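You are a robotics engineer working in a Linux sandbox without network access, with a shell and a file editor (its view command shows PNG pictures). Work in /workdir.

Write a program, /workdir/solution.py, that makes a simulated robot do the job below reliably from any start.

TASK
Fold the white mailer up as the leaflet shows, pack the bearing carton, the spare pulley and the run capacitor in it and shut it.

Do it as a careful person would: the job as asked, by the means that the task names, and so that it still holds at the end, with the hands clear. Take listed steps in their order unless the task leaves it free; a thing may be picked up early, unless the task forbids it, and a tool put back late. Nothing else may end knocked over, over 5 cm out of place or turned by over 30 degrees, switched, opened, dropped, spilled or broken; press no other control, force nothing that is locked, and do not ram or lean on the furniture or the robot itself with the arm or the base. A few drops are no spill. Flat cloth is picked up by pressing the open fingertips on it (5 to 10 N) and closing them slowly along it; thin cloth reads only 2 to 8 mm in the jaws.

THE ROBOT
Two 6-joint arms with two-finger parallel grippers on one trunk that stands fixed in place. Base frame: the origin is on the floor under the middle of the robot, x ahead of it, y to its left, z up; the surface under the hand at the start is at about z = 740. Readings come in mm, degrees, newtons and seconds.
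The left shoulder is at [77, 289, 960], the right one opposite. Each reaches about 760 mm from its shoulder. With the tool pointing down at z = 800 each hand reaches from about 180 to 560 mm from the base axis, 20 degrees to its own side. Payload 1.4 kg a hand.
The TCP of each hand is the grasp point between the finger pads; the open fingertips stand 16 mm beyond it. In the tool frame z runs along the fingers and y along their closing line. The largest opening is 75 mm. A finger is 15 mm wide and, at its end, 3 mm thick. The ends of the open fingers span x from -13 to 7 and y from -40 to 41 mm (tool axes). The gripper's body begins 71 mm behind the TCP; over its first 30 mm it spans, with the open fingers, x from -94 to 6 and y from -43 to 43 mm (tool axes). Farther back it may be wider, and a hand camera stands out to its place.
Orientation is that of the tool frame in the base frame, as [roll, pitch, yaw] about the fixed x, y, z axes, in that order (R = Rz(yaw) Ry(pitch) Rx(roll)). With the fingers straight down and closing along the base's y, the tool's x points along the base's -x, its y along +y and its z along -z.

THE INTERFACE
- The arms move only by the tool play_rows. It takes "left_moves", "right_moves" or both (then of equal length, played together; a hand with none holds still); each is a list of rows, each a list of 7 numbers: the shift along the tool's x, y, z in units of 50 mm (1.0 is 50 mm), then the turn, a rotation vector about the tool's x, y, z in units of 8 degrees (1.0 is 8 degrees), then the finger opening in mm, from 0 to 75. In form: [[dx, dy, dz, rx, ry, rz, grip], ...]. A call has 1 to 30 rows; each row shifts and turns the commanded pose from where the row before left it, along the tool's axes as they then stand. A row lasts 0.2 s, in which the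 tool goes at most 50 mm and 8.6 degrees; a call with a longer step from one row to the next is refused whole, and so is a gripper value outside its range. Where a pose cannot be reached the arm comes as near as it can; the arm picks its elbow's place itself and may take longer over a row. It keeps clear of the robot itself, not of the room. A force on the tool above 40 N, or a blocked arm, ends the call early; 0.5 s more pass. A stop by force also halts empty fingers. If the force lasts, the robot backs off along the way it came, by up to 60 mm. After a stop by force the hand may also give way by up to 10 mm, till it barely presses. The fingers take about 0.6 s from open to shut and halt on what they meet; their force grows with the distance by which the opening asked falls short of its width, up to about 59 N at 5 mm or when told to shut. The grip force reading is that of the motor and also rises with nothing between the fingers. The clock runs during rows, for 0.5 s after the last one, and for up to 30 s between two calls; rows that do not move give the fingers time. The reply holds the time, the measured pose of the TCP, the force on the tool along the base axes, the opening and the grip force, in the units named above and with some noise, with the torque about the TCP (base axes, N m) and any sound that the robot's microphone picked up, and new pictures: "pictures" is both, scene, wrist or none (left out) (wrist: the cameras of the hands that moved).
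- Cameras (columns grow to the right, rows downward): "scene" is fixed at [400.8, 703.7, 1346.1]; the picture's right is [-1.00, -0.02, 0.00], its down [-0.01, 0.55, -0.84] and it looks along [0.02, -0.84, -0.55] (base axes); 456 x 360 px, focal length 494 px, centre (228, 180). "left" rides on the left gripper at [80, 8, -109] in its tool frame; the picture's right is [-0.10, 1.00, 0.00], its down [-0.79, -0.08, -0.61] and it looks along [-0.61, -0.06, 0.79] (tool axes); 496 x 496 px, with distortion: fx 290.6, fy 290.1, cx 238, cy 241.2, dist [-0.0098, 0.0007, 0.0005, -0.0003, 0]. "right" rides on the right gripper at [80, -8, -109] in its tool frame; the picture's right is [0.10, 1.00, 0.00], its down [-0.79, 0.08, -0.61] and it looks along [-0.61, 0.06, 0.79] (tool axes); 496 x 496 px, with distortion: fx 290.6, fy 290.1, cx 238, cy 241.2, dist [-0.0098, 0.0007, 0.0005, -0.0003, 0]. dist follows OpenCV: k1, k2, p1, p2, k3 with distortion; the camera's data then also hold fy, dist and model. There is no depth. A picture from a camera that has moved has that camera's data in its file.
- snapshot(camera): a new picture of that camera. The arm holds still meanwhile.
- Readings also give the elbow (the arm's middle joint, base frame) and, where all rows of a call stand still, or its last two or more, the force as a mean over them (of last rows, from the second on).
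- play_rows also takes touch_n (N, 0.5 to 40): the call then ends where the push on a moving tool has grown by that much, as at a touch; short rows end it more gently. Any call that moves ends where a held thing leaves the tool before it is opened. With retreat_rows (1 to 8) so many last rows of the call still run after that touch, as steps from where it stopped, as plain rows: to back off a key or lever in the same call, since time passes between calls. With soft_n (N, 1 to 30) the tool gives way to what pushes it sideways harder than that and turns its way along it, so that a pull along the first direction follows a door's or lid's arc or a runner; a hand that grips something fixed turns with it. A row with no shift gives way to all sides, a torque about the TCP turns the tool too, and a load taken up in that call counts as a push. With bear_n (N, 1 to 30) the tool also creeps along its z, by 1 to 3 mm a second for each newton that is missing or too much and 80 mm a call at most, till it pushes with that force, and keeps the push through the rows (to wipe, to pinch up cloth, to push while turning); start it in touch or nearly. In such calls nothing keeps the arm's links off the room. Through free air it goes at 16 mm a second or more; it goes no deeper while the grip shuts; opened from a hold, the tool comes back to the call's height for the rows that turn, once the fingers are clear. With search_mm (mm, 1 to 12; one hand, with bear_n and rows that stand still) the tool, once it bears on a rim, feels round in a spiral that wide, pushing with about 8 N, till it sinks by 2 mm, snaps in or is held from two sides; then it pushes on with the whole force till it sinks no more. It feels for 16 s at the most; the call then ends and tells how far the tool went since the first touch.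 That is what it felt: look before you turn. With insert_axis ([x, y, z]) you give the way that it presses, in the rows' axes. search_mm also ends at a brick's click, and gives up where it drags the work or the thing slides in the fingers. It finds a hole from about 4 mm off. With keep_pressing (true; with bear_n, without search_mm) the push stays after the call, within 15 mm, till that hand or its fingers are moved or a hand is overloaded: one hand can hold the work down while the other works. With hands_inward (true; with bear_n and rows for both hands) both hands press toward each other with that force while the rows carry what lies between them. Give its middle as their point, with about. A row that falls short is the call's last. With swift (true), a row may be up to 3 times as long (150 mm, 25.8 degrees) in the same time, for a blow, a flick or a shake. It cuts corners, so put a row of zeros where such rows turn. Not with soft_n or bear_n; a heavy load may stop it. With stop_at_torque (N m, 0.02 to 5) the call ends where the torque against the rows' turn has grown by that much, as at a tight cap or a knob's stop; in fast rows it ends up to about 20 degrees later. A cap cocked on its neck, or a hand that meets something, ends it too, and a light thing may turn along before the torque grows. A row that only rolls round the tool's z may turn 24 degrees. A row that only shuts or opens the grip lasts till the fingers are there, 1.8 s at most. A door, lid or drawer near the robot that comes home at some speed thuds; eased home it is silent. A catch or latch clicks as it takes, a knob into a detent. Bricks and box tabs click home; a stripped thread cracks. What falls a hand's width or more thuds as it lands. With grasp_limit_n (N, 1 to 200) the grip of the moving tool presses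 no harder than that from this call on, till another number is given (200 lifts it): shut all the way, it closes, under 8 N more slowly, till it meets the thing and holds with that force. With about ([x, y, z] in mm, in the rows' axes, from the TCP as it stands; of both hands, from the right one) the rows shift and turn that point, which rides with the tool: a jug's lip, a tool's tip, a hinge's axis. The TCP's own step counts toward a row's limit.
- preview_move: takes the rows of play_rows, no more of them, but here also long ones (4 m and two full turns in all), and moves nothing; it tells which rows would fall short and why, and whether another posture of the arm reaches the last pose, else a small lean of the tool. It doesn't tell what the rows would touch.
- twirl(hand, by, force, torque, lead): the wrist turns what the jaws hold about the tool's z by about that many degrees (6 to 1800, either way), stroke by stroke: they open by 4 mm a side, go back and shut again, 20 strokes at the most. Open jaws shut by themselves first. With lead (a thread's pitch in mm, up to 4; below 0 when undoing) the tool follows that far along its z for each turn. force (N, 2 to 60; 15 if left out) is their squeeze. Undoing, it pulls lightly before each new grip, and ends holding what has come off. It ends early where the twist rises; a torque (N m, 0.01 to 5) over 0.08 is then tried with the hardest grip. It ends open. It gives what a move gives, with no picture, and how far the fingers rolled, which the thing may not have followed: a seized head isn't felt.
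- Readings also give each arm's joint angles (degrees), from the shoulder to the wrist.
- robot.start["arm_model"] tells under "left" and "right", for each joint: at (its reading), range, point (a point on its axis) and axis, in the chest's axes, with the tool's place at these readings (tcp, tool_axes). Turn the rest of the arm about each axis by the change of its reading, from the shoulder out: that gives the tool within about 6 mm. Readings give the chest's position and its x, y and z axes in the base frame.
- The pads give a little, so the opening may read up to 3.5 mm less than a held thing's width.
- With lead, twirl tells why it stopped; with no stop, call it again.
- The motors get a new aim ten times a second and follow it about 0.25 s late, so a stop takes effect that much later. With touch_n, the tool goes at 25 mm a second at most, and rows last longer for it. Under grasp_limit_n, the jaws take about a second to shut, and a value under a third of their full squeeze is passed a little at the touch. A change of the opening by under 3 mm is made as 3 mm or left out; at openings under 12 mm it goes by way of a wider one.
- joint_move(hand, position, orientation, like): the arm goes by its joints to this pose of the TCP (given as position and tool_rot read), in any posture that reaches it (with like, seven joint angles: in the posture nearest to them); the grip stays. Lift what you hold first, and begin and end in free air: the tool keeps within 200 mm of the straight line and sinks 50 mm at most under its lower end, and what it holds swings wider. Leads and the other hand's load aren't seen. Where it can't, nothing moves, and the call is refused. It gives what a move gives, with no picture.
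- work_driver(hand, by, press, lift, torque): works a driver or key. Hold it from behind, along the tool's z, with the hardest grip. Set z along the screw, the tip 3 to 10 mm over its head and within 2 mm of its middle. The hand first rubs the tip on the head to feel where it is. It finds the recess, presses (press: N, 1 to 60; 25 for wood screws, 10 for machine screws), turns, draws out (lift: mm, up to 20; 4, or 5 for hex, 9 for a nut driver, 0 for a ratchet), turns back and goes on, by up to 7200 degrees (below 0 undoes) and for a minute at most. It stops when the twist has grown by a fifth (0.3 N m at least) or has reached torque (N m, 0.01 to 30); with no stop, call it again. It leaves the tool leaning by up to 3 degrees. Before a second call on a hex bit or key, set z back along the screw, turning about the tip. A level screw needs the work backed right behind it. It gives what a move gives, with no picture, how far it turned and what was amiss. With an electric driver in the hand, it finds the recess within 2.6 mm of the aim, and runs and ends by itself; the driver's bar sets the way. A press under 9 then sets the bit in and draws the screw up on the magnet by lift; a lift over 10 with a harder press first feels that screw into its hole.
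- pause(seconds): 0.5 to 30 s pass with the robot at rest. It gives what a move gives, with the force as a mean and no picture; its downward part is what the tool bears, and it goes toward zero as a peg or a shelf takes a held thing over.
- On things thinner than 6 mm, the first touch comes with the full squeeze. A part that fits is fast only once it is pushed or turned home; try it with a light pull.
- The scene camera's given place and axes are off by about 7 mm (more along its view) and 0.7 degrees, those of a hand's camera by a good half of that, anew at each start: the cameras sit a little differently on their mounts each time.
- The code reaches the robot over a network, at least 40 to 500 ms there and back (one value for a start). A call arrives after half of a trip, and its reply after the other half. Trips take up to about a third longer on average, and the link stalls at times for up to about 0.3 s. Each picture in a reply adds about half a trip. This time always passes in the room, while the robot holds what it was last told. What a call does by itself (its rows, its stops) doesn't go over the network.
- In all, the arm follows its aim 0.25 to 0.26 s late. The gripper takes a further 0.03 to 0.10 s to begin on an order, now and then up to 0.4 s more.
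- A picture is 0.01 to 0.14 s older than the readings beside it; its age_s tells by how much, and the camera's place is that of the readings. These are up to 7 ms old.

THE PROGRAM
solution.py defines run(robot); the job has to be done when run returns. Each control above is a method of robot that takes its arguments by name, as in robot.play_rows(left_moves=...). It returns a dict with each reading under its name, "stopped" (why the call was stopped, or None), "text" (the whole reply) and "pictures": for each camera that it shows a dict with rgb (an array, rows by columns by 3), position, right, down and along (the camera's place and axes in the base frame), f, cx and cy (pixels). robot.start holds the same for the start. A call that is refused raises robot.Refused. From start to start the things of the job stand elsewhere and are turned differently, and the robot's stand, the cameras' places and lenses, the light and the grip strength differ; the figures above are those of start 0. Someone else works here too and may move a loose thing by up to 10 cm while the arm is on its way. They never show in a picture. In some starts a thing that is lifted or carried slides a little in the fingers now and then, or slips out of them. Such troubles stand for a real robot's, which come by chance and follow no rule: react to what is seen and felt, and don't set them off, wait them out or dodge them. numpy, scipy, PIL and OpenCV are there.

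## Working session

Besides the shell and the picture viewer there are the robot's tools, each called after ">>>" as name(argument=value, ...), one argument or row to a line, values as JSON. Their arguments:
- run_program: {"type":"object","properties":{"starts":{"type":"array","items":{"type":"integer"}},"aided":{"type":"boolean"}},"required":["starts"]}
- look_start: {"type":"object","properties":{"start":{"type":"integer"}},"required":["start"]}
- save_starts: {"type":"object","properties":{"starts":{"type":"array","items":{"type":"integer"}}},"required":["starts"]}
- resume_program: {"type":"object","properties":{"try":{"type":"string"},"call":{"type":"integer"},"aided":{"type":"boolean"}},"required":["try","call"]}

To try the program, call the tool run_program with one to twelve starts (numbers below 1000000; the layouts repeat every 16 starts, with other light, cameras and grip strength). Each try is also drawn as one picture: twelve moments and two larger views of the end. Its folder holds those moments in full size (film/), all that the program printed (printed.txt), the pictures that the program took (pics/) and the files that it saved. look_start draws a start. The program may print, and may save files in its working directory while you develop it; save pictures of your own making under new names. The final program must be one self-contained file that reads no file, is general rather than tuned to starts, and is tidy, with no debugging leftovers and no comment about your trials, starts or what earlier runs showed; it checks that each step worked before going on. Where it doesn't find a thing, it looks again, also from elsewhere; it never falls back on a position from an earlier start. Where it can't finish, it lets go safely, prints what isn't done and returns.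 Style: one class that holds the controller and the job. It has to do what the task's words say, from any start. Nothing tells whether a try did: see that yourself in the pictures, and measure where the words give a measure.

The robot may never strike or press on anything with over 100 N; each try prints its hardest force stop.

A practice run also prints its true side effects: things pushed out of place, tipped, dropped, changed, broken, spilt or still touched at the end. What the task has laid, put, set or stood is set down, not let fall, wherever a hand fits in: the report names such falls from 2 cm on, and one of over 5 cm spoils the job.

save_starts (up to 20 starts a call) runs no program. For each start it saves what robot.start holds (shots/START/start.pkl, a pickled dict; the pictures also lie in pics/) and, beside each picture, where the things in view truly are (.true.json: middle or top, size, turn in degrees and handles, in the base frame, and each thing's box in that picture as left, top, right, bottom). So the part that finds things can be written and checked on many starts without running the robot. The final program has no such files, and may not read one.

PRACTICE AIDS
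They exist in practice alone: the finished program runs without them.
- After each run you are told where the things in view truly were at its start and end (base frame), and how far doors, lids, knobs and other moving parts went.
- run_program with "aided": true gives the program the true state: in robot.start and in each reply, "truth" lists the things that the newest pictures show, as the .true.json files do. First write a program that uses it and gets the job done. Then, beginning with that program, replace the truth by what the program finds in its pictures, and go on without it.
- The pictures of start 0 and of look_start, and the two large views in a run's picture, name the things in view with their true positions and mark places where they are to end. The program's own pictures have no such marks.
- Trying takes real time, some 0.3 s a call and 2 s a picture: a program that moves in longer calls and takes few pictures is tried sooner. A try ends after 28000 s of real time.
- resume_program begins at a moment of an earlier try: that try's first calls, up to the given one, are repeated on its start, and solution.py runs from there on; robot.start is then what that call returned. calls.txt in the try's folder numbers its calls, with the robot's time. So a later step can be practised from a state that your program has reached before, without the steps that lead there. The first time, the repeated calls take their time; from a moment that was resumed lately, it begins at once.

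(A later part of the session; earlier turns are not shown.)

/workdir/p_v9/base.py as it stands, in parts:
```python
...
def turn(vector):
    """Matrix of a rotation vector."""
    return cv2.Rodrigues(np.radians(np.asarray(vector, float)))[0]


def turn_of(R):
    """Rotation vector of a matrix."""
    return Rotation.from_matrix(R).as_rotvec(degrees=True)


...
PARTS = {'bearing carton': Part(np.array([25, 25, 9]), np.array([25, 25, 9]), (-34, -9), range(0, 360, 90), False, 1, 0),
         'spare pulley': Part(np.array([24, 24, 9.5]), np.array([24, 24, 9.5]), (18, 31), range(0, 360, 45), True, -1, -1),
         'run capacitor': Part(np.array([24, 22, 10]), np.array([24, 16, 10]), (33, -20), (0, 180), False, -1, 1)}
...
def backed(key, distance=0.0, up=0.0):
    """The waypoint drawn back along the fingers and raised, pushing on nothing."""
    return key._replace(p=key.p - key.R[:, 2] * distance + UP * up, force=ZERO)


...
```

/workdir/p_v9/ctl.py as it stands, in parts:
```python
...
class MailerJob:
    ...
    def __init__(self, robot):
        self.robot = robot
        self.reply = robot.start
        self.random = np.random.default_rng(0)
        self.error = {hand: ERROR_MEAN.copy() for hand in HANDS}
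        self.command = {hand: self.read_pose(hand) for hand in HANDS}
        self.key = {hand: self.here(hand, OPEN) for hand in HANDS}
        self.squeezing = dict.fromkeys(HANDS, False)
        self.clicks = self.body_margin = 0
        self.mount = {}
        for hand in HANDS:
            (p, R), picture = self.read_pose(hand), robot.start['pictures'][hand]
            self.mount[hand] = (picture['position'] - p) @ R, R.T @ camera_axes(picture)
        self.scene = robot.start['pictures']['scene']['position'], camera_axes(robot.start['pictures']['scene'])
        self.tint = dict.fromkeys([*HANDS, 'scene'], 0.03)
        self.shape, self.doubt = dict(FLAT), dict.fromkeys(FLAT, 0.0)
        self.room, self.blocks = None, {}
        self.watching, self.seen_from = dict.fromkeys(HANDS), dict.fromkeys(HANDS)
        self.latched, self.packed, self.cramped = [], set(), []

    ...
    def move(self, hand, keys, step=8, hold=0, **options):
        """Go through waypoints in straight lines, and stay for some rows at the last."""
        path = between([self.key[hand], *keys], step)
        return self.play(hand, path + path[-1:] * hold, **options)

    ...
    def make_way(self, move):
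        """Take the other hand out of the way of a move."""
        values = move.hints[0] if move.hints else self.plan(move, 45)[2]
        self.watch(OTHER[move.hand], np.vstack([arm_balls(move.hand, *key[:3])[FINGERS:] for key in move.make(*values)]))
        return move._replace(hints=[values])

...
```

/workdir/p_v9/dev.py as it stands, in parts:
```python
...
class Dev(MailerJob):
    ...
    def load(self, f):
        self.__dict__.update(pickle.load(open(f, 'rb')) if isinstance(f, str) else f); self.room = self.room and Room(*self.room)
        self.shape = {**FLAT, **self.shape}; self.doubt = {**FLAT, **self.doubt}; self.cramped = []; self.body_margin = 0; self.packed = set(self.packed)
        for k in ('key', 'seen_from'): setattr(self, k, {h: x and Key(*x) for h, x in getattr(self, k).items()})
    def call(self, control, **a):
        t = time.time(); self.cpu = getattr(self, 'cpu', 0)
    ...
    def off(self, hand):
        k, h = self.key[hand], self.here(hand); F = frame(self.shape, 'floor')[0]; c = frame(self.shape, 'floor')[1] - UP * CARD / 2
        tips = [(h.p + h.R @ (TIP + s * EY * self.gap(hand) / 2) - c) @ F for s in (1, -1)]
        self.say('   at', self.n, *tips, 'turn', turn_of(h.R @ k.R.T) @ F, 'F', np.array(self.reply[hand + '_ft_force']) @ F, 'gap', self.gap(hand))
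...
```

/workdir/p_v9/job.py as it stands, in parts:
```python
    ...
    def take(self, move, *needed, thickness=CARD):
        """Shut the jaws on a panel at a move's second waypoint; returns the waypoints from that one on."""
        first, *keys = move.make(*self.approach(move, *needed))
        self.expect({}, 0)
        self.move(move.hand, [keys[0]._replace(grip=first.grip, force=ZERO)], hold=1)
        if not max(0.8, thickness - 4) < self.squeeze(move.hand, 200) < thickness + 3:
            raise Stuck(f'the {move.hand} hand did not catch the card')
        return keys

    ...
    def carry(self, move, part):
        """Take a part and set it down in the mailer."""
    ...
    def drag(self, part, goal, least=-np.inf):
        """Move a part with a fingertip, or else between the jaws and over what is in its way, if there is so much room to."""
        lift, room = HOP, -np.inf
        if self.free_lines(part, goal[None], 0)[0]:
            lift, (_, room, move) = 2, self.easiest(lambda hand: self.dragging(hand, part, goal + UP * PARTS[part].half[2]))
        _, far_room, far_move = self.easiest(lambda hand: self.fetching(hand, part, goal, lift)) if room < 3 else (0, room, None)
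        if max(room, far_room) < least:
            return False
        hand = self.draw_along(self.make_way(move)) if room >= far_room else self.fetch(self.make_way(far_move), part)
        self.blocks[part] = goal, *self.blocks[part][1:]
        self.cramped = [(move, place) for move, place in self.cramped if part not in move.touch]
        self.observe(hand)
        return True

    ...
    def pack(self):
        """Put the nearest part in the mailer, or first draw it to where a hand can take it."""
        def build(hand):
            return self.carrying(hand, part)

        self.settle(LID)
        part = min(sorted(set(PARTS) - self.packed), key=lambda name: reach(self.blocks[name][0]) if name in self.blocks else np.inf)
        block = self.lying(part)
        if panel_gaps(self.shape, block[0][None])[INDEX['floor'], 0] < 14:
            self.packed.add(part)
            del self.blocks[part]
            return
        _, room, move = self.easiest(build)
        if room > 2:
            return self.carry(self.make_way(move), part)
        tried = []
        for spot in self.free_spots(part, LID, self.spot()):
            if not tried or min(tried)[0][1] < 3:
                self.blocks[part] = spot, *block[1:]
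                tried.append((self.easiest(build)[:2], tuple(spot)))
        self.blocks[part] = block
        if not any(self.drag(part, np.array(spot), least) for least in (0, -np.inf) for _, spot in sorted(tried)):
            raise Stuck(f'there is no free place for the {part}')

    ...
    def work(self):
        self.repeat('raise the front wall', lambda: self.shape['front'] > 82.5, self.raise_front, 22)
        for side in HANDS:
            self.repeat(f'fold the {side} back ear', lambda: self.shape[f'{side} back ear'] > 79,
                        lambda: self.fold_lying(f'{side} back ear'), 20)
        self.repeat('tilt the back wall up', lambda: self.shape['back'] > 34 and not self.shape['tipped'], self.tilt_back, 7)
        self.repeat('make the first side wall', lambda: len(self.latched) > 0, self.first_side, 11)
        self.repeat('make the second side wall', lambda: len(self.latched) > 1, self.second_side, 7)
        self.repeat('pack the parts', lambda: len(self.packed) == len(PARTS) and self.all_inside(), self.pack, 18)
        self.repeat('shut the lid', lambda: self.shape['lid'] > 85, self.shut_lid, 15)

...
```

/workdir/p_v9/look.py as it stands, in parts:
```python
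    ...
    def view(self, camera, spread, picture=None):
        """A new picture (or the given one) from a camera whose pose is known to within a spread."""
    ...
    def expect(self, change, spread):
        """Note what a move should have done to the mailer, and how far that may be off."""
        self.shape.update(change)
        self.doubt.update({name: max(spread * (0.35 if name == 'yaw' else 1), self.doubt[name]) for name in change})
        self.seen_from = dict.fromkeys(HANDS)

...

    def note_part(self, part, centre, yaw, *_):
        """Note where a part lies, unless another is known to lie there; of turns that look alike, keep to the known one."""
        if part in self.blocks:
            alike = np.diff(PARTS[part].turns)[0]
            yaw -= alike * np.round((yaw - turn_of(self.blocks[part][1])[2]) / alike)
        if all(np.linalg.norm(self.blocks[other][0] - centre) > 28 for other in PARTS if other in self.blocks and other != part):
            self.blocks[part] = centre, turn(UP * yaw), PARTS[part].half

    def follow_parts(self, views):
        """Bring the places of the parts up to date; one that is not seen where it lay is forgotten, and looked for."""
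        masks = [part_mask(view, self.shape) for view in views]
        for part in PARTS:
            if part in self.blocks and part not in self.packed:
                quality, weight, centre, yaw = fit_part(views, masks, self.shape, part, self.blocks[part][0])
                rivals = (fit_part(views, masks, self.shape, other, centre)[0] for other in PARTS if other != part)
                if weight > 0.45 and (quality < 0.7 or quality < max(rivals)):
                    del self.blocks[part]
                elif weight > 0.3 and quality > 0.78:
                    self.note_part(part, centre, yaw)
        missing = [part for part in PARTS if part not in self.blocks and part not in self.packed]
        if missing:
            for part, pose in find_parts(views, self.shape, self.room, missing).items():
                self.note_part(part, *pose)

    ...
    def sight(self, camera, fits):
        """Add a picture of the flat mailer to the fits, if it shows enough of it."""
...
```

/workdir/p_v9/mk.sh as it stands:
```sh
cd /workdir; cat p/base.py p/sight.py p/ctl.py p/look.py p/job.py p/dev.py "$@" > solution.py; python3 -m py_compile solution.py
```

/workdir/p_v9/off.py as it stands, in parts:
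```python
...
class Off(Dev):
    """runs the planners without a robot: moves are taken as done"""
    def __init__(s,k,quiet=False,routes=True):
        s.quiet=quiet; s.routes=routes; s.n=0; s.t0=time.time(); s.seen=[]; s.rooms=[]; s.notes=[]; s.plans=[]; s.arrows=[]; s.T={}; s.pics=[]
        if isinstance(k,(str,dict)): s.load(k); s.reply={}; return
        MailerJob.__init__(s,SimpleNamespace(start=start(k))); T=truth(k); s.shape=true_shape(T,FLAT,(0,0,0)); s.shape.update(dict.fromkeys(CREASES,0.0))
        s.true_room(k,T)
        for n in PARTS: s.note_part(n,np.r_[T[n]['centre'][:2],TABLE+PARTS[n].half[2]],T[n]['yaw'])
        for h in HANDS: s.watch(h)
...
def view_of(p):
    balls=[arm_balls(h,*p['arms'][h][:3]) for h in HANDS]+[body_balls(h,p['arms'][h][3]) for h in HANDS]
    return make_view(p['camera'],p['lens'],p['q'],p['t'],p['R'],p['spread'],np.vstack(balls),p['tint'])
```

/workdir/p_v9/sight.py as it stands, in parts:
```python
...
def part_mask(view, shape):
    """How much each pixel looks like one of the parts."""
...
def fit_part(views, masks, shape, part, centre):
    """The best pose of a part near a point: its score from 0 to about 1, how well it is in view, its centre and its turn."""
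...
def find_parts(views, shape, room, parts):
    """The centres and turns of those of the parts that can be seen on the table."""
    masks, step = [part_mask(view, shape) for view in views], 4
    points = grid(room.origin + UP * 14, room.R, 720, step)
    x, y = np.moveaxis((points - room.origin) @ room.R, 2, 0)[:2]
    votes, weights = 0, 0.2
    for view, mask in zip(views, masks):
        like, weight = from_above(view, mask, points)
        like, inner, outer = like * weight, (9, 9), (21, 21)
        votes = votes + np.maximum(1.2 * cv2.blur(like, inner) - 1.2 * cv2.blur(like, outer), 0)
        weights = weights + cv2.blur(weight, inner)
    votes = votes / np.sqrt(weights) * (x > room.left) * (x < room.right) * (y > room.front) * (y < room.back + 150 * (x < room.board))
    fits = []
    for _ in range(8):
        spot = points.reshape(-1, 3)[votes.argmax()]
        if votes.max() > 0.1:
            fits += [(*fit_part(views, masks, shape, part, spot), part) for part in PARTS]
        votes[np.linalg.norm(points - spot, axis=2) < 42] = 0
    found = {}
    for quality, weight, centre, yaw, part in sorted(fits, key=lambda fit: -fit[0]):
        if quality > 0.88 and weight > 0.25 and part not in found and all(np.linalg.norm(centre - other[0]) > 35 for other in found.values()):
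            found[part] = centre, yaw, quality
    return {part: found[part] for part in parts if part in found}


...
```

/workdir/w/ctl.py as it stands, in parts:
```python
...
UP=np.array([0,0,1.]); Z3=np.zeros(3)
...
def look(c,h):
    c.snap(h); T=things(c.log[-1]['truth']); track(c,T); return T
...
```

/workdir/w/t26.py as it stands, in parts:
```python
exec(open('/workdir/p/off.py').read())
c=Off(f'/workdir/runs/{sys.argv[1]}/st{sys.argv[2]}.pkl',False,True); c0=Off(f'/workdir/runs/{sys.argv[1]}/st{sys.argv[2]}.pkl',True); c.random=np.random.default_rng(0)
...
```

View /workdir/w/v.png

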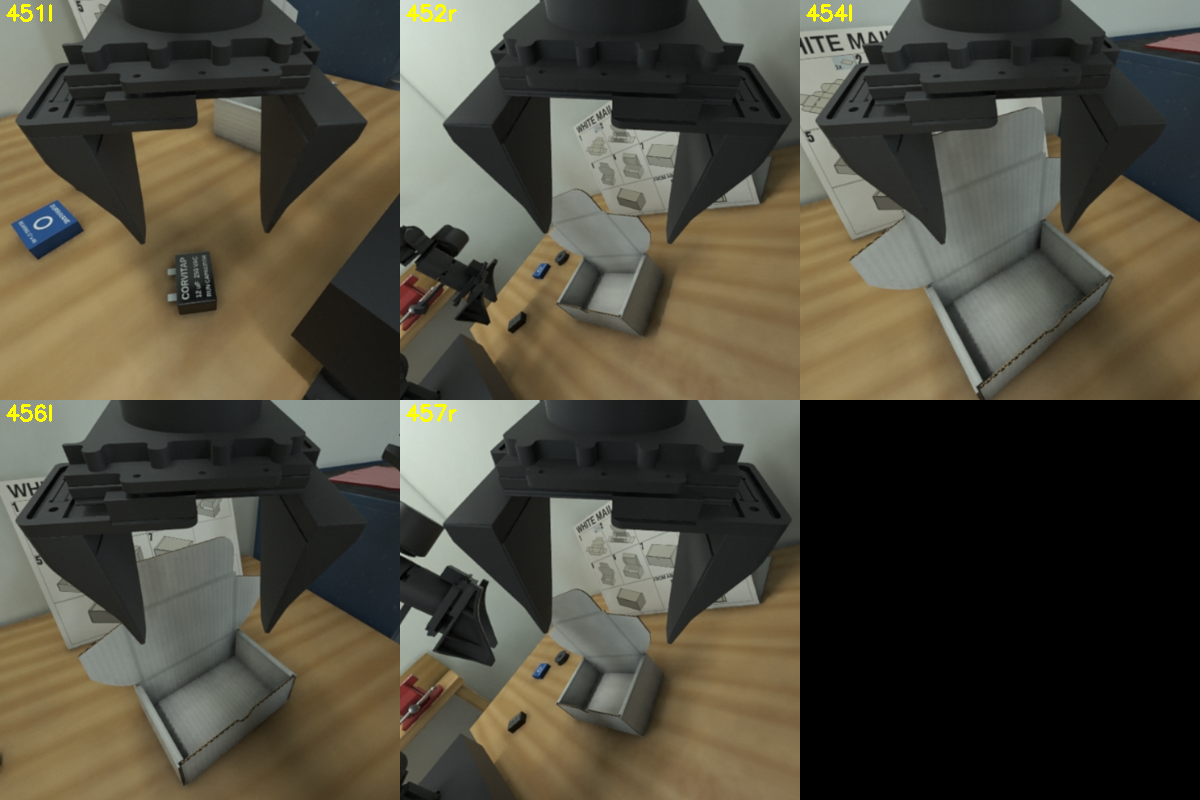

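```bash
cd /workdir; cat runs/0[5-7]*/out.txt 2>/dev/null | grep TROUBLE | sed 's/TROUBLE [0-9]* //' | cut -c1-90 | sort | uniq -c | sort -rn | head -30; grep -l "slipped" runs/*/out.txt; ls runs | tail -40 | tr '\n' ' '; cat p/mkfinal.sh; grep -n "left the tool" runs/072*/out.txt | wc -l
```

```text
     44 fold the left back ear the right hand has no room
     16 pack the parts the left hand has no room 
     16 fold the right back ear the right arm is stopped on its way
     15 pack the parts the spare pulley is not where it was
     10 shut the lid the right hand has no room
     10 shut the lid the left hand has no room
      8 make the first side wall the mailer is not recognised
      8 make the first side wall the left flap did not roll over 
      7 tilt the back wall up the right arm is stopped on its way
      7 make the first side wall the left arm is stopped on its way
      7 fold the left front ear the right hand has no room
      6 make the second side wall the right flap did not roll over
      6 make the first side wall the mailer is not recognised 
      6 make the first side wall the left hand has no room
      5 make the first side wall the right hand has no room
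      4 make the first side wall the tabs of the right wall do not catch
      4 make the first side wall the right hand has no room 
      3 pack the parts the left arm is stopped on its way
      3 make the second side wall the tabs of the right wall do not catch
      3 make the first side wall could not fold the left front ear: the right hand has no room
      2 tilt the back wall up the right hand has no room 
      2 tilt the back wall up the right hand has no room
      2 tilt the back wall up the left hand has no room
      2 shut the lid the left hand did not catch the card 
      2 make the first side wall the right flap did not roll over 
      2 make the first side wall forced 
      2 fold the right front ear the left hand has no room
      2 fold the left front ear the right hand did not catch the card
      1 tilt the back wall up the left hand has no room 
      1 tilt the back wall up the left hand did not catch the card
059_start22 059_start28 059_start31 059_start41 059_start46 060_start18 060_start22 060_start28 060_start37 060_start39 060_start45 060_start47 060_start52 060_start56 060_start57 060_start60 060_start62 061_start45 062_start52 063_start45 064_start45 065_start45 066_start45 067_start45 068_start45 069_start45 070_start45 071_start52 072_start64 072_start65 072_start66 072_start67 072_start68 072_start69 072_start72 072_start74 072_start75 072_start76 072_start78 072_start79 cd /workdir; { cat p/base.py p/sight.py p/ctl.py p/look.py p/job.py; printf '\n\ndef run(robot):\n    MailerJob(robot).run()\n'; } > solution.py; python3 -m py_compile solution.py
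38
```

```bash
cd /workdir; for k in 64 75 78; do echo "--- $k"; grep -n -B7 -A6 "was not caught" runs/072_start$k/out.txt | cut -c1-150; done; echo; grep -n -B8 -A5 "stopped on its way" runs/072_start79/out.txt | cut -c1-190
```

```text
--- 64
147-== 483 pack the parts (1385s)
148-  plan r carrying q21 gap7 (0, -1) [45.  1.]
149-# 491 r 3 [ 390 -150  -97] front=89 back=89   
150-# 505 r 3 [ 390 -150  -97] front=89 back=89   g[47]
151-== 505 pack the parts (1492s)
152-  plan l carrying q7 gap-0 (270, -1) [19.  1.]
153-# 509 l 2 [ 390 -150  -97] front=89 back=89   
154:TROUBLE 514 pack the parts the bearing carton was not caught 
155-# 517 l 2 [ 390 -150  -97] front=89 back=89  bea:90/-1 g[0]
156-== 517 pack the parts (1540s)
157-  plan l carrying q7 gap0 (0, -1) [19.  0.]
158-# 523 l 3 [ 390 -150  -97] front=89 back=89  run:15/-89 
159-  plan l carrying q7 gap0 (0, -1) [19.  1.]
160-# 526 l 2 [ 390 -150  -97] front=89 back=89  run:9/7 
--- 75
146-  T 444 roll3 [ 373 -161  -92] front=88 rfe=90 rbe=90 ro=90 rt=99 ri=24 {'lo': 0, 'ro': 0, 'front': 0}
147-TXT 447 heard: click, click stopped in row 2 (right hand): the held thing left the tool; the commanded pose is now the measured one
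148-# 465 r 4 [ 375 -165  -91] front=89 back=90 !! y:10 tuck:9 lw:6 run:10/5 g[9, 10]
149-== 465 pack the parts (1451s)
150-  plan l carrying q2 gap1 (180, -1) [37. -2.]
151-# 469 l 2 [ 375 -166  -90] front=89 back=90 !! tuck:9 lw:5 run:23/-6 
152-  plan l carrying q1 gap-1 (180, -1) [36.  3.]
153:TROUBLE 474 pack the parts the run capacitor was not caught 
154-# 478 r 2 [ 376 -165  -91] front=89 back=90 !! tuck:6 run:50/-10 g[0]
155-== 478 pack the parts (1528s)
156-  DRAG 478 run capacitor [541. 130.] [477. 109.]
157-  plan l dragging q26 gap91 1 [ 0. 22. 22.]
158-# 484 l 3 [ 375 -166  -90] front=89 back=90   
159-  plan l dragging q22 gap91 1 [ 0. 22. 22.]
--- 78
10-  plan r pinching q9 gap31 (1, -1) [35.  0. 48.]
11-# 59 r 2 [ 322 -166 -154] front=17  run:9/-3 g[69]
12-== 59 raise the front wall (157s)
13-  plan r pinching q9 gap33 (1, -1) [35.  0. 48.]
14-# 67 r 2 [ 323 -168 -154] front=29  run:9/-3 g[68]
15-== 67 raise the front wall (182s)
16-  plan r overbending q6 gap6 -1 [-56.   9.  20.  42.]
17:TROUBLE 73 raise the front wall the front wall was not caught 
18-# 77 r 2 [ 334 -198 -156] front=29 lfe=-5 !! front:10  g[0]
19-== 77 raise the front wall (205s)
20-  plan r overbending q7 gap3 -1 [-39.  11.  27.  35.]
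21-# 80 r 2 [ 334 -197 -156] front=29   
22-  plan r overbending q7 gap5 -1 [-44.  10.  24.  42.]
23-# 90 r 2 [ 332 -186 -157] front=80 lfe=-8 rfe=-8   g[2]
--
132-  T 415 roll1 [ 400 -153  -94] front=88 rfe=90 rbe=90 ro=90 rt=89 ri=9 {'lo': 0, 'ro': 0, 'front': 0}
133-  T 419 roll3 [ 400 -152  -94] front=88 back=88 rfe=90 ro=90 rt=99 ri=28 {'lo': 0, 'ro': 0, 'front': 0, 'back': 0}
134-TXT 425 heard: click, click
135-# 438 r 4 [ 400 -167  -93] front=89 back=89   g[8, 9]
136-== 438 pack the parts (1317s)
137-  plan l carrying q7 gap7 (90, -1) [43.  5.]
138-# 444 l 3 [ 400 -169  -93] front=89 back=89  run:13/-4 
139:TROUBLE 450 pack the parts the spare pulley was not caught 
140-# 453 l 2 [ 400 -169  -93] front=89 back=89  run:26/44 g[0]
141-== 453 pack the parts (1387s)
142-  plan r carrying q12 gap7 (90, -1) [41.  6.]
143-# 462 r 3 [ 400 -169  -93] front=89 back=89   
144-# 477 r 4 [ 401 -169  -93] front=89 back=89  run:5/-10 g[47]
145-== 477 pack the parts (1552s)

125-  T 388 roll3 [395 200 -71] back=87 lfe=90 lbe=90 lo=89 lt=98 li=29 {'lo': 0, 'ro': 0, 'back': 0}
126-TXT 390 stopped in row 4 (left hand): the held thing left the tool; the commanded pose is now the measured one
127-TXT 394 stopped in row 2 (left hand): the held thing left the tool; the commanded pose is now the measured one
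128-TXT 401 heard: click, click
129-TXT 415 left hand out of reach, approached as far as the arm can: row 4 (row 4: the arm would meet the other arm; short by 10.0 mm and 4.0 degrees)
130-TXT 418 left hand out of reach, approached as far as the arm can: row 3 (row 3: the arm would meet the other arm; short by 12.0 mm and 1.0 degrees)
131-TXT 421 left hand out of reach, approached as far as the arm can: row 3 (row 3: the arm would meet the other arm; short by 14.0 mm and 0.0 degrees)
132-# 423 l 4 [393 224 -69] front=89 back=89 !! y:-22 yaw:-2 run:15/-84 g[9, 10]
133:TROUBLE 423 make the second side wall the left arm is stopped on its way 
134-# 428 r 2 [390 229 -69] front=89 back=89   
135-== 428 pack the parts (1392s)
136-  SLIDE 428 [396. 135. -84.]
137-  plan l sliding q41 gap32 1 [0. 0.]
138-# 434 l 3 [390 229 -69] front=89 back=89  run:12/-90 
```

```bash
cd /workdir; python3 - <<'E'
import re
def sub(f,a,b):
    s=open(f).read(); assert s.count(a)==1,(f,a,s.count(a)); open(f,'w').write(s.replace(a,b))
sub('p/look.py','''    def note_part(self, part, centre, yaw, *_):
        """Note where a part lies, unless another is known to lie there; of turns that look alike, keep to the known one."""
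        if part in self.blocks:
            alike = np.diff(PARTS[part].turns)[0]
            yaw -= alike * np.round((yaw - turn_of(self.blocks[part][1])[2]) / alike)
        if all(np.linalg.norm(self.blocks[other][0] - centre) > 28 for other in PARTS if other in self.blocks and other != part):
            self.blocks[part] = centre, turn(UP * yaw), PARTS[part].half
''','''    def note_part(self, part, centre, yaw, weight):
        """Note where a part lies, unless another is known to lie there or a much better view has shown it about there.

        Of turns that look alike, keep to the known one.
        """
        if part in self.blocks:
            if weight < 0.7 * self.part_weight[part] and np.linalg.norm(centre - self.blocks[part][0]) < 18:
                return
            alike = np.diff(PARTS[part].turns)[0]
            yaw -= alike * np.round((yaw - turn_of(self.blocks[part][1])[2]) / alike)
        if all(np.linalg.norm(self.blocks[other][0] - centre) > 28 for other in PARTS if other in self.blocks and other != part):
            self.blocks[part], self.part_weight[part] = (centre, turn(UP * yaw), PARTS[part].half), weight
''')
sub('p/look.py','self.note_part(part, centre, yaw)','self.note_part(part, centre, yaw, weight)')
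sub('p/sight.py','found[part] = centre, yaw, quality','found[part] = centre, yaw, weight')
sub('p/sight.py','"""The centres and turns of those of the parts that can be seen on the table."""','"""The centres and turns of those of the parts that can be seen on the table, and how well they are in view."""')
sub('p/ctl.py','''        self.room, self.blocks = None, {}
''','''        self.room, self.blocks = None, {}
        self.part_weight, self.attempts = dict.fromkeys(PARTS, 0.0), dict.fromkeys(PARTS, 0)
''')
sub('p/job.py','''        self.blocks[part] = goal, *self.blocks[part][1:]
''','''        self.blocks[part], self.part_weight[part], self.attempts[part] = (goal, *self.blocks[part][1:]), 0.0, 0
''')
sub('p/job.py','''        if room > 2:
            return self.carry(self.make_way(move), part)
''','''        if room > 2 and self.attempts[part] < 3:
            self.attempts[part] += 1
            return self.carry(self.make_way(move), part)
''')
sub('p/job.py','''        self.expect({}, 0)
        self.move(move.hand, [backed(pick, 10, 25), pick], step=12, hold=1)
''','''        self.expect({}, 0)
        self.part_weight[part] = 0.0
        self.move(move.hand, [backed(pick, 10, 25), pick], step=12, hold=1)
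''')
sub('p/job.py','self.pack, 18)','self.pack, 24)')
sub('p/off.py',"T[n]['yaw'])","T[n]['yaw'],1)")
sub('p/dev.py',"self.packed = set(self.packed)\n","self.packed = set(self.packed)\n        self.__dict__.setdefault('part_weight', dict.fromkeys(PARTS, 0.0)); self.__dict__.setdefault('attempts', dict.fromkeys(PARTS, 0))\n")
E
cat > w/t40.py <<'E'
exec(open('/workdir/p/off.py').read())
import pickle
run=sys.argv[1]
for n in sys.argv[2:]:
    d=pickle.load(open(f'/workdir/runs/{run}/ob{n}.pkl','rb')); c=Off(d['before']); sh=d['after']; views=[view_of(p) for p in d['pics']]
    masks=[part_mask(v,sh) for v in views]
    for part in PARTS:
        if part in c.blocks:
            q,w,ce,y=fit_part(views,masks,sh,part,c.blocks[part][0]); print(n,part,round(q,2),round(w,2),ce.round(),y)
E
python3 w/t40.py 072_start76 454 457 465 274 281 296; python3 w/t26.py 072_start76 457 | tail -30
```

```text
454 bearing carton 1.22 1.1 [411. 519. 749.] 96
454 spare pulley 1.08 0.46 [469. 447. 750.] 0
454 run capacitor 1.3 1.14 [254. 441. 750.] 144
457 bearing carton 0.97 0.45 [408. 516. 749.] 96
457 spare pulley 1.02 0.46 [465. 448. 750.] 0
457 run capacitor 1.02 0.56 [252. 428. 750.] 54
465 bearing carton 0.98 0.45 [408. 517. 749.] 99
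465 spare pulley 1.06 0.46 [465. 447. 750.] 0
465 run capacitor 1.03 0.56 [252. 427. 750.] 60
274 bearing carton 1.26 1.1 [410. 522. 749.] 99
274 spare pulley 1.14 0.81 [468. 452. 750.] 0
274 run capacitor 1.34 1.14 [284. 453. 750.] 144
281 bearing carton 1.29 1.1 [410. 523. 749.] 6
281 spare pulley 1.2 0.48 [469. 450. 750.] 0
281 run capacitor 1.3 1.15 [253. 442. 750.] 144
296 bearing carton 0.0 0.0 [386. 500. 749.] 174
296 spare pulley 0.0 0.0 [466. 445. 750.] 0
296 run capacitor 1.02 0.68 [254. 431. 750.] 12
== 457 pack the parts (0s)
  plan l carrying [29.  6.] (180, -1) [8.6 7.1]
== 469 pack the parts (2s)
  plan l carrying [61.9  4.2] (90, -1) [21.1 -0.4]
== 482 pack the parts (4s)
  plan l carrying [13.7 11.4] (135, -1) [40.3  5.9]
== 498 shut the lid (6s)
  plan l holding_lid [ 0.8 10.3] 1 [25.  38.8  0.4]
  plan r sweeping [21.7  6.7] 1 [192.1  54.4  -1.8]
== 515 shut the lid (7s)
  plan r holding_lid [1.8 7.3] 1 [25.3 49.7 -0.2]
  plan l sweeping [0.8 7.1] 1 [192.7  61.8  -5.2]
== 534 shut the lid (9s)
  plan r holding_lid [3.2 7.3] 1 [13.4 52.4 -1.5]
== 543 shut the lid (12s)
  plan l tucking [1.6 7. ] -1 [ 0.6 20.8]
== 558 shut the lid (15s)
  plan l tucking [1.1 6.7] -1 [-3.4 16.1]
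[]
```

```bash
cd /workdir; python3 - <<'E'
def sub(f,a,b):
    s=open(f).read(); assert s.count(a)==1,(f,a,s.count(a)); open(f,'w').write(s.replace(a,b))
sub('p/job.py','''        if room > 2 and self.attempts[part] < 3:
            self.attempts[part] += 1
            return''','''        self.attempts[part] += 1
        if room > 2 and self.attempts[part] % 4:
            return''')
sub('p/job.py','''"""Put the nearest part in the mailer, or first draw it to where a hand can take it."""''','''"""Put the nearest part in the mailer; where no hand can take it, or three attempts have failed, first draw it elsewhere."""''')
E
cat p/base.py
```

```text
"""Fold the white mailer, pack the three parts in it and shut it.

Lengths are in mm, angles in degrees, forces in N.  The mailer's own frame has its origin in the
middle of the floor panel, X to the right, Y towards the lid and Z up.
"""
import re
from collections import namedtuple
from copy import copy
from functools import lru_cache, partial
from types import SimpleNamespace

import cv2
import numpy as np
from scipy.ndimage import map_coordinates
from scipy.optimize import least_squares
from scipy.spatial.distance import cdist
from scipy.spatial.transform import Rotation

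HANDS = ('left', 'right')
OTHER = {'left': 'right', 'right': 'left'}
SIDE = {'left': -1, 'right': 1}
TABLE = 740.0
CARD = 3.0
EX, EY, UP = np.eye(3)
ZERO = np.zeros(3)


# ---------------------------------------------------------------- rotations

def cos(a):
    return np.cos(np.radians(a))


def sin(a):
    return np.sin(np.radians(a))


def asin(value):
    return np.degrees(np.arcsin(np.clip(value, -1, 1)))


def unit(v):
    return np.asarray(v, float) / np.linalg.norm(v)


def cross(a, b):
    return np.array([a[1] * b[2] - a[2] * b[1], a[2] * b[0] - a[0] * b[2], a[0] * b[1] - a[1] * b[0]])


def turn(vector):
    """Matrix of a rotation vector."""
    return cv2.Rodrigues(np.radians(np.asarray(vector, float)))[0]


def turn_of(R):
    """Rotation vector of a matrix."""
    return Rotation.from_matrix(R).as_rotvec(degrees=True)


def axes(along, across):
    """Tool axes with the fingers pointing one way and closing as near as may be along another."""
    z = unit(along)
    y = unit(across - z * (across @ z))
    return np.array([cross(y, z), y, z]).T


def wrap(a):
    return (a + 180) % 360 - 180


# ---------------------------------------------------------------- arms

SHOULDER = {'left': np.array([60, 300, 960.0]), 'right': np.array([60, -300, 960.0])}
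PLANK = np.array([60, 0, 875]), np.eye(3), np.array([120, 410, 22])
JOINT_LOW = np.array([-148, -88, -75, -88, -88, -118.0])
JOINT_HIGH = np.array([148, 118, 85, 88, 88, 118.0])
STIFFNESS = np.array([65, 75, 60, 13, 11, 8.0])  # N m / rad
FLANGE = np.array([[0, 0, 1.0], [0, 1, 0], [-1, 0, 0]])
WRIST_TO_TCP = np.array([44, 0, 166.3])
TIP = np.array([-3, 0, 16.0])
CAMERA, BRACKET = np.array([80, 0, -109.0]), np.array([50, 0, -135.0])
OPEN = 75.0
HOP = 35.0

# How an arm differs from its readings: camera shift (3) and turn (3), joint offsets (6),
# shift (3) and tilt (2) of the arm's foot, sag of two wrist joints (2).
ERROR_MEAN = np.r_[np.zeros(17), 0.8, 1.7]
ERROR_SPREAD = np.array([2, 2, 2.5, .5, .5, .5, 1.5, 1, 1, 4, 2, 2, 15, 15, 10, .7, .7, .3, .4])
# The postures in which these errors show: lean ahead, lean to the left, roll.
SURVEY = ((20, 0, -90), (10, 25, -55), (35, -25, -35), (0, 0, 0), (10, -25, 45), (35, 20, 60), (20, 0, 90))

Chain = namedtuple('Chain', 'p R shoulder elbow forearm wrist pitch_axis wrist_axis')


def chain(hand, q):
    """Forward kinematics."""
    yaw = turn(UP * q[0])
    side = yaw[:, 1]
    shoulder = SHOULDER[hand] + 20 * yaw[:, 0]
    elbow = shoulder + yaw @ turn(EY * q[1]) @ (0, 0, 264)
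    forearm = elbow + yaw @ turn(EY * (q[1] + q[2])) @ (245, 0, 60)
    R = yaw @ turn(EY * (q[1] + q[2] + q[3]))
    wrist = forearm + 74 * R[:, 0]
    tool = R @ turn(UP * q[4]) @ turn(EX * q[5]) @ FLANGE
    return Chain(wrist + tool @ WRIST_TO_TCP, tool, shoulder, elbow, forearm, wrist, side, R[:, 2])


def joints(hand, p, R):
    """Inverse kinematics: the joint angles, and the mm by which the arm could stretch farther."""
    w = p - R @ WRIST_TO_TCP - SHOULDER[hand]
    yaw = np.degrees(np.arctan2(w[1], w[0]))
    M = turn(-UP * yaw) @ R @ FLANGE.T
    pitch = np.arctan2(-M[2, 0], M[0, 0])
    if pitch < -np.pi / 2:
        pitch += 2 * np.pi
    r = np.hypot(w[0], w[1]) - 20 - 74 * np.cos(pitch)
    z = w[2] + 74 * np.sin(pitch)
    upper, lower, span = 264.0, 252.24, np.hypot(r, z)
    bend = np.arccos(min(1, max(-1, (span ** 2 - upper ** 2 - lower ** 2) / (2 * upper * lower))))
    q1 = np.degrees(np.arctan2(r, z) - np.arctan2(lower * np.sin(bend), upper + lower * np.cos(bend)))
    q2 = np.degrees(bend) - 76.24
    q4 = np.degrees(np.arcsin(min(1, max(-1, M[1, 0]))))
    q5 = np.degrees(np.arctan2(-M[1, 2], M[1, 1]))
    return np.array([yaw, q1, q2, np.degrees(pitch) - q1 - q2, q4, q5]), 512 - span


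def give(hand, q, force, at):
    """Joint angles by which the aim must lead for the tool point `at` to push with a force."""
    c = chain(hand, q)
    point = c.p + c.R @ at
    hinges = ((UP, SHOULDER[hand]), (c.pitch_axis, c.shoulder), (c.pitch_axis, c.elbow), (c.pitch_axis, c.forearm),
              (c.wrist_axis, c.wrist), (c.R[:, 2], c.wrist))
    return np.degrees([cross(axis, point - on) @ force / 1000 for axis, on in hinges] / STIFFNESS)


def joint_errors(hand, q, error):
    """Offsets of the joints, with the sag of the wrist under the hand's weight."""
    c = chain(hand, q)
    centre = c.wrist + c.R @ (5, 0, 75)
    pitch = cross(0.7 * (centre - c.forearm) + 0.6 * (c.wrist - c.forearm), -UP) @ c.pitch_axis
    side = cross(0.7 * (centre - c.wrist), -UP) @ c.wrist_axis
    return error[6:12] + 9.81e-3 * np.array([0, 0, 0, error[17] * pitch, error[18] * side, 0])


def true_pose(hand, q, error):
    """Where the tool truly is at these joint readings."""
    c = chain(hand, q + joint_errors(hand, q, error))
    foot, tilt = SHOULDER[hand] - 40 * UP, turn((error[15], error[16], 0))
    return tilt @ (c.p - foot) + foot + error[12:15], tilt @ c.R


def reading_for(hand, p, R, error):
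    """The joint readings at which the tool truly is at a pose, and the stretch that is left."""
    foot, tilt = SHOULDER[hand] - 40 * UP, turn((error[15], error[16], 0))
    q, stretch = joints(hand, tilt.T @ (p - foot - error[12:15]) + foot, tilt.T @ R)
    return q - joint_errors(hand, q - error[6:12], error), stretch


def camera_pose(hand, q, error, mount):
    """Where a hand's camera truly is; `mount` is its given place and axes in the tool frame."""
    p, R = true_pose(hand, q, error)
    return p + R @ (mount[0] + error[:3]), R @ mount[1] @ turn(error[3:6])


def reach(point):
    """The distance from the nearer shoulder."""
    return min(np.linalg.norm(point - shoulder) for shoulder in SHOULDER.values())


def finger_balls():
    """One finger as balls (x, y, z, radius) in the tool frame, its pad at y = 0."""
    balls = []
    for height, count in ((2, 2), (9, 3), (18, 3), (29, 4), (42, 4), (57, 4)):
        r = 1.5 + 0.177 * height
        balls += [(x, r, 16 - height, r) for x in np.linspace(7 - r, r - 13 - height, count)]
    return np.array(balls)


FINGER = finger_balls()
NOTHING = np.zeros((0, 4))
FINGERS = 2 * len(FINGER)
HAND = np.array([(x, y, -87, 19) for x in (-76, -44, -12) for y in (-25, 0, 25)]
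                + [(-44, 0, -118, 33), (-44, 0, -145, 33), (*CAMERA, 19), (50, 0, -114, 12), (20, 0, -118, 14)])


def arm_balls(hand, p, R, grip):
    """The whole arm as balls (x, y, z, radius): fingers, hand, wrist, forearm."""
    c = chain(hand, joints(hand, p, R)[0])
    finger = FINGER + (0, grip / 2, 0, 0)
    tool = np.vstack([finger, finger * (1, -1, 1, 1), HAND])
    tool[:, :3] = tool[:, :3] @ R.T + p
    links = [(*c.wrist, 36), (*c.wrist + 62 * c.wrist_axis, 34), (*(c.wrist + c.forearm) / 2, 36), (*c.forearm, 38)]
    links += [(*(c.forearm + (c.elbow - c.forearm) * t), 36) for t in (0.2, 0.4, 0.6, 0.8, 1)]
    return np.vstack([tool, links])


def body_balls(hand, q):
    """The upper arm, and its half of the plank that it stands on, as balls."""
    c = chain(hand, q)
    upper = [(*(c.shoulder + (c.elbow - c.shoulder) * t), 45) for t in np.arange(-0.2, 1.1, 0.15)]
    return np.array(upper + [(x, -SIDE[hand] * y, 875, 30) for x in range(-40, 161, 40) for y in range(20, 400, 37)])


# ---------------------------------------------------------------- the mailer

Panel = namedtuple('Panel', 'parent hinge out outline')


def blank():
    """The panels as they lie in the flat blank: parent, a point of the crease, the way out, outline."""
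    def rectangle(x0, x1, y0, y1):
        return [(x0, y0), (x1, y0), (x1, y1), (x0, y1)]

    corner = [(77.6, 237), (77.6, 273), (74.8, 283.5), (67, 291.3), (56.5, 294.2)]
    panels = {
        'floor': (None, (0, 0), (0, 0), rectangle(-93.3, 93.3, -59, 59)),
        'front': ('floor', (0, -59), (0, -1), rectangle(-90, 90, -121.6, -59)),
        'back': ('floor', (0, 59), (0, 1), rectangle(-90, 90, 59, 121.9)),
        'lid': ('back', (0, 121.9), (0, 1), rectangle(-82, 82, 121.9, 237)),
        'tuck': ('lid', (0, 237), (0, 1), corner + [(-x, y) for x, y in corner[::-1]]),
    }
    ear = [(90, 62), (144.5, 66), (144.5, 104.5), (119.7, 118), (90, 120.2)]
    wing = [(82, 124.5), (96, 128.2), (106.5, 135), (117.5, 146), (126.2, 157.7), (136.1, 173.5), (136.1, 211.8), (82, 231)]
    for side, s in SIDE.items():
        for name, parent, x, outline in (
                ('front ear', 'front', 90, [(x, -y) for x, y in ear]),
                ('back ear', 'back', 90, ear),
                ('outer', 'floor', 93.3, rectangle(93.3, 156.3, -60.3, 60.3)),
                ('top', f'{side} outer', 156.3, rectangle(156.3, 163.1, -56.4, 56.4)),
                ('inner', f'{side} top', 163.1, [(163.1, -56.2), (224, -53.2), (224, 53.2), (163.1, 56.2)]),
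                ('wing', 'lid', 82, wing)):
            panels[f'{side} {name}'] = (parent, (s * x, 0), (s, 0), [(s * x, y) for x, y in outline])
    result = {}
    for name, (parent, hinge, out, outline) in panels.items():
        outline = np.array(outline, float)
        if cv2.contourArea(outline.astype('f4'), True) < 0:
            outline = outline[::-1]
        result[name] = Panel(parent, np.r_[hinge, 0.0], np.r_[out, 0.0], outline)
    return result


def borders(outline, count=10):
    """A convex outline as lines (nx, ny, offset) with the outside positive."""
    step = np.roll(outline, -1, 0) - outline
    normal = step[:, ::-1] * (1, -1) / np.linalg.norm(step, axis=1)[:, None]
    return np.resize(np.c_[normal, -np.sum(normal * outline, 1)], (count, 3))


PANELS = blank()
INDEX = {name: i for i, name in enumerate(PANELS)}
BORDERS = np.array([borders(panel.outline) for panel in PANELS.values()])
# A shape is the mailer's place on the table, its tilt (right side up), whether it has tipped onto its back (0 or 1)
# and the angle of each crease.
SIDE_PARTS = ('outer', 'top', 'inner', 'front ear', 'back ear')
PLACE, CREASES = ('x', 'y', 'yaw'), tuple(PANELS)[1:]
FLAT = dict.fromkeys([*PLACE, 'tilt', 'tipped', *CREASES], 0.0)


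@lru_cache(512)
def _frames(values):
    shape = dict(zip(FLAT, values))
    yaw, tilt, tip = turn(UP * shape['yaw']), turn(-EY * shape['tilt']), turn(-EX * shape['back'] * shape['tipped'])
    side, back = -EX * 93.3 * np.sign(shape['tilt']), PANELS['back'].hinge
    Rs = [yaw @ tilt @ tip]
    ts = [yaw @ (side - tilt @ side + back - tip @ back) + (shape['x'], shape['y'], TABLE + CARD / 2)]
    for name, panel in list(PANELS.items())[1:]:
        R, t = Rs[INDEX[panel.parent]], ts[INDEX[panel.parent]]
        fold = turn(cross(panel.out, UP) * shape[name])
        Rs.append(R @ fold)
        ts.append(t + R @ (panel.hinge - fold @ panel.hinge))
    return np.array(Rs), np.array(ts)


def frames(shape):
    """For all panels, the turns and shifts that take blank coordinates to the base frame."""
    return _frames(tuple(shape[name] for name in FLAT))


def frame(shape, name):
    Rs, ts = frames(shape)
    return Rs[INDEX[name]], ts[INDEX[name]]


def panel_gaps(shape, points):
    """Distances (panels by points) from the card."""
    Rs, ts = frames(shape)
    local = (points[None] - ts[:, None]) @ Rs
    outside = (local[..., :2] @ BORDERS[..., :2].transpose(0, 2, 1) + BORDERS[:, None, :, 2]).max(2)
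    return np.hypot(np.maximum(outside, 0), local[..., 2]) - CARD / 2


def block_gaps(points, centre, R, half):
    """Signed distances from a block."""
    d = np.abs((points - centre) @ R) - half
    return np.linalg.norm(np.maximum(d, 0), axis=1) + np.minimum(d.max(1), 0)


# The parts: half their size with and without what stands out, their place in the mailer, the turns at which
# the jaws may take them, whether they are round, and how much blue and white print tell for or against them.
Part = namedtuple('Part', 'half body slot turns round blue printed')
PARTS = {'bearing carton': Part(np.array([25, 25, 9]), np.array([25, 25, 9]), (-34, -9), range(0, 360, 90), False, 1, 0),
         'spare pulley': Part(np.array([24, 24, 9.5]), np.array([24, 24, 9.5]), (18, 31), range(0, 360, 45), True, -1, -1),
         'run capacitor': Part(np.array([24, 22, 10]), np.array([24, 16, 10]), (33, -20), (0, 180), False, -1, 1)}

# A stage of the work: the mailer's place that suits the arms best (its mirror image is as good), by how much that may
# be missed, how x follows yaw and yaw follows y, the spot that the fingers need, and how far out the wrist goes.
Stage = namedtuple('Stage', 'place slack skew spot wrist')
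FRONT = Stage((360, -150, -135), (25, 120, 100), (0, 0), (0, -125), 0)
EARS = Stage((366, -170, -138), (17, 90, 11), (0, 0.22), (170, 85), 200)
WALLS = Stage((392, -150, -97), (25, 50, 8), (-2.5, 0), (255, 0), 395)
LID = Stage((398, -130, -97), (25, 35, 9), (0, 0), (90, 0), 280)

# A waypoint: true pose of the TCP, opening, the force to push with, the tool point that pushes,
# how the mailer's shape then differs from the present one, and what else the fingers may touch there.
Key = namedtuple('Key', 'p R grip force at change touch', defaults=[()])

# A move with free values: `make(flip, *values)` gives its waypoints, each range is (lowest, liked best, highest),
# `touch` names what the fingers may touch, `hints` are values that were found good before, and `twins` would do as well.
Move = namedtuple('Move', 'hand make ranges touch flips hints twins', defaults=[(), (1, -1), (), ()])


def key_at(point, R, grip, force=ZERO, at=TIP, change=None):
    """The waypoint that puts the tool point `at` on a point."""
    return Key(point - R @ at, R, grip, force, np.asarray(at, float), change or {})


def backed(key, distance=0.0, up=0.0):
    """The waypoint drawn back along the fingers and raised, pushing on nothing."""
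    return key._replace(p=key.p - key.R[:, 2] * distance + UP * up, force=ZERO)


def between(keys, step, angle=5, force=3, grip=8):
    """Waypoints in small steps from the first key on through the others."""
    path = []
    for a, b in zip(keys, keys[1:]):
        w = turn_of(a.R.T @ b.R)
        count = int(np.ceil(max(1, np.linalg.norm(b.p - a.p) / step, np.linalg.norm(w) / angle,
                                np.linalg.norm(b.force - a.force) / force, abs(b.grip - a.grip) / grip)))
        for t in np.arange(1, count + 1) / count:
            path.append(b._replace(p=a.p + (b.p - a.p) * t, R=a.R @ turn(w * t), grip=a.grip + (b.grip - a.grip) * t,
                                   force=a.force + (b.force - a.force) * t))
    return path
```

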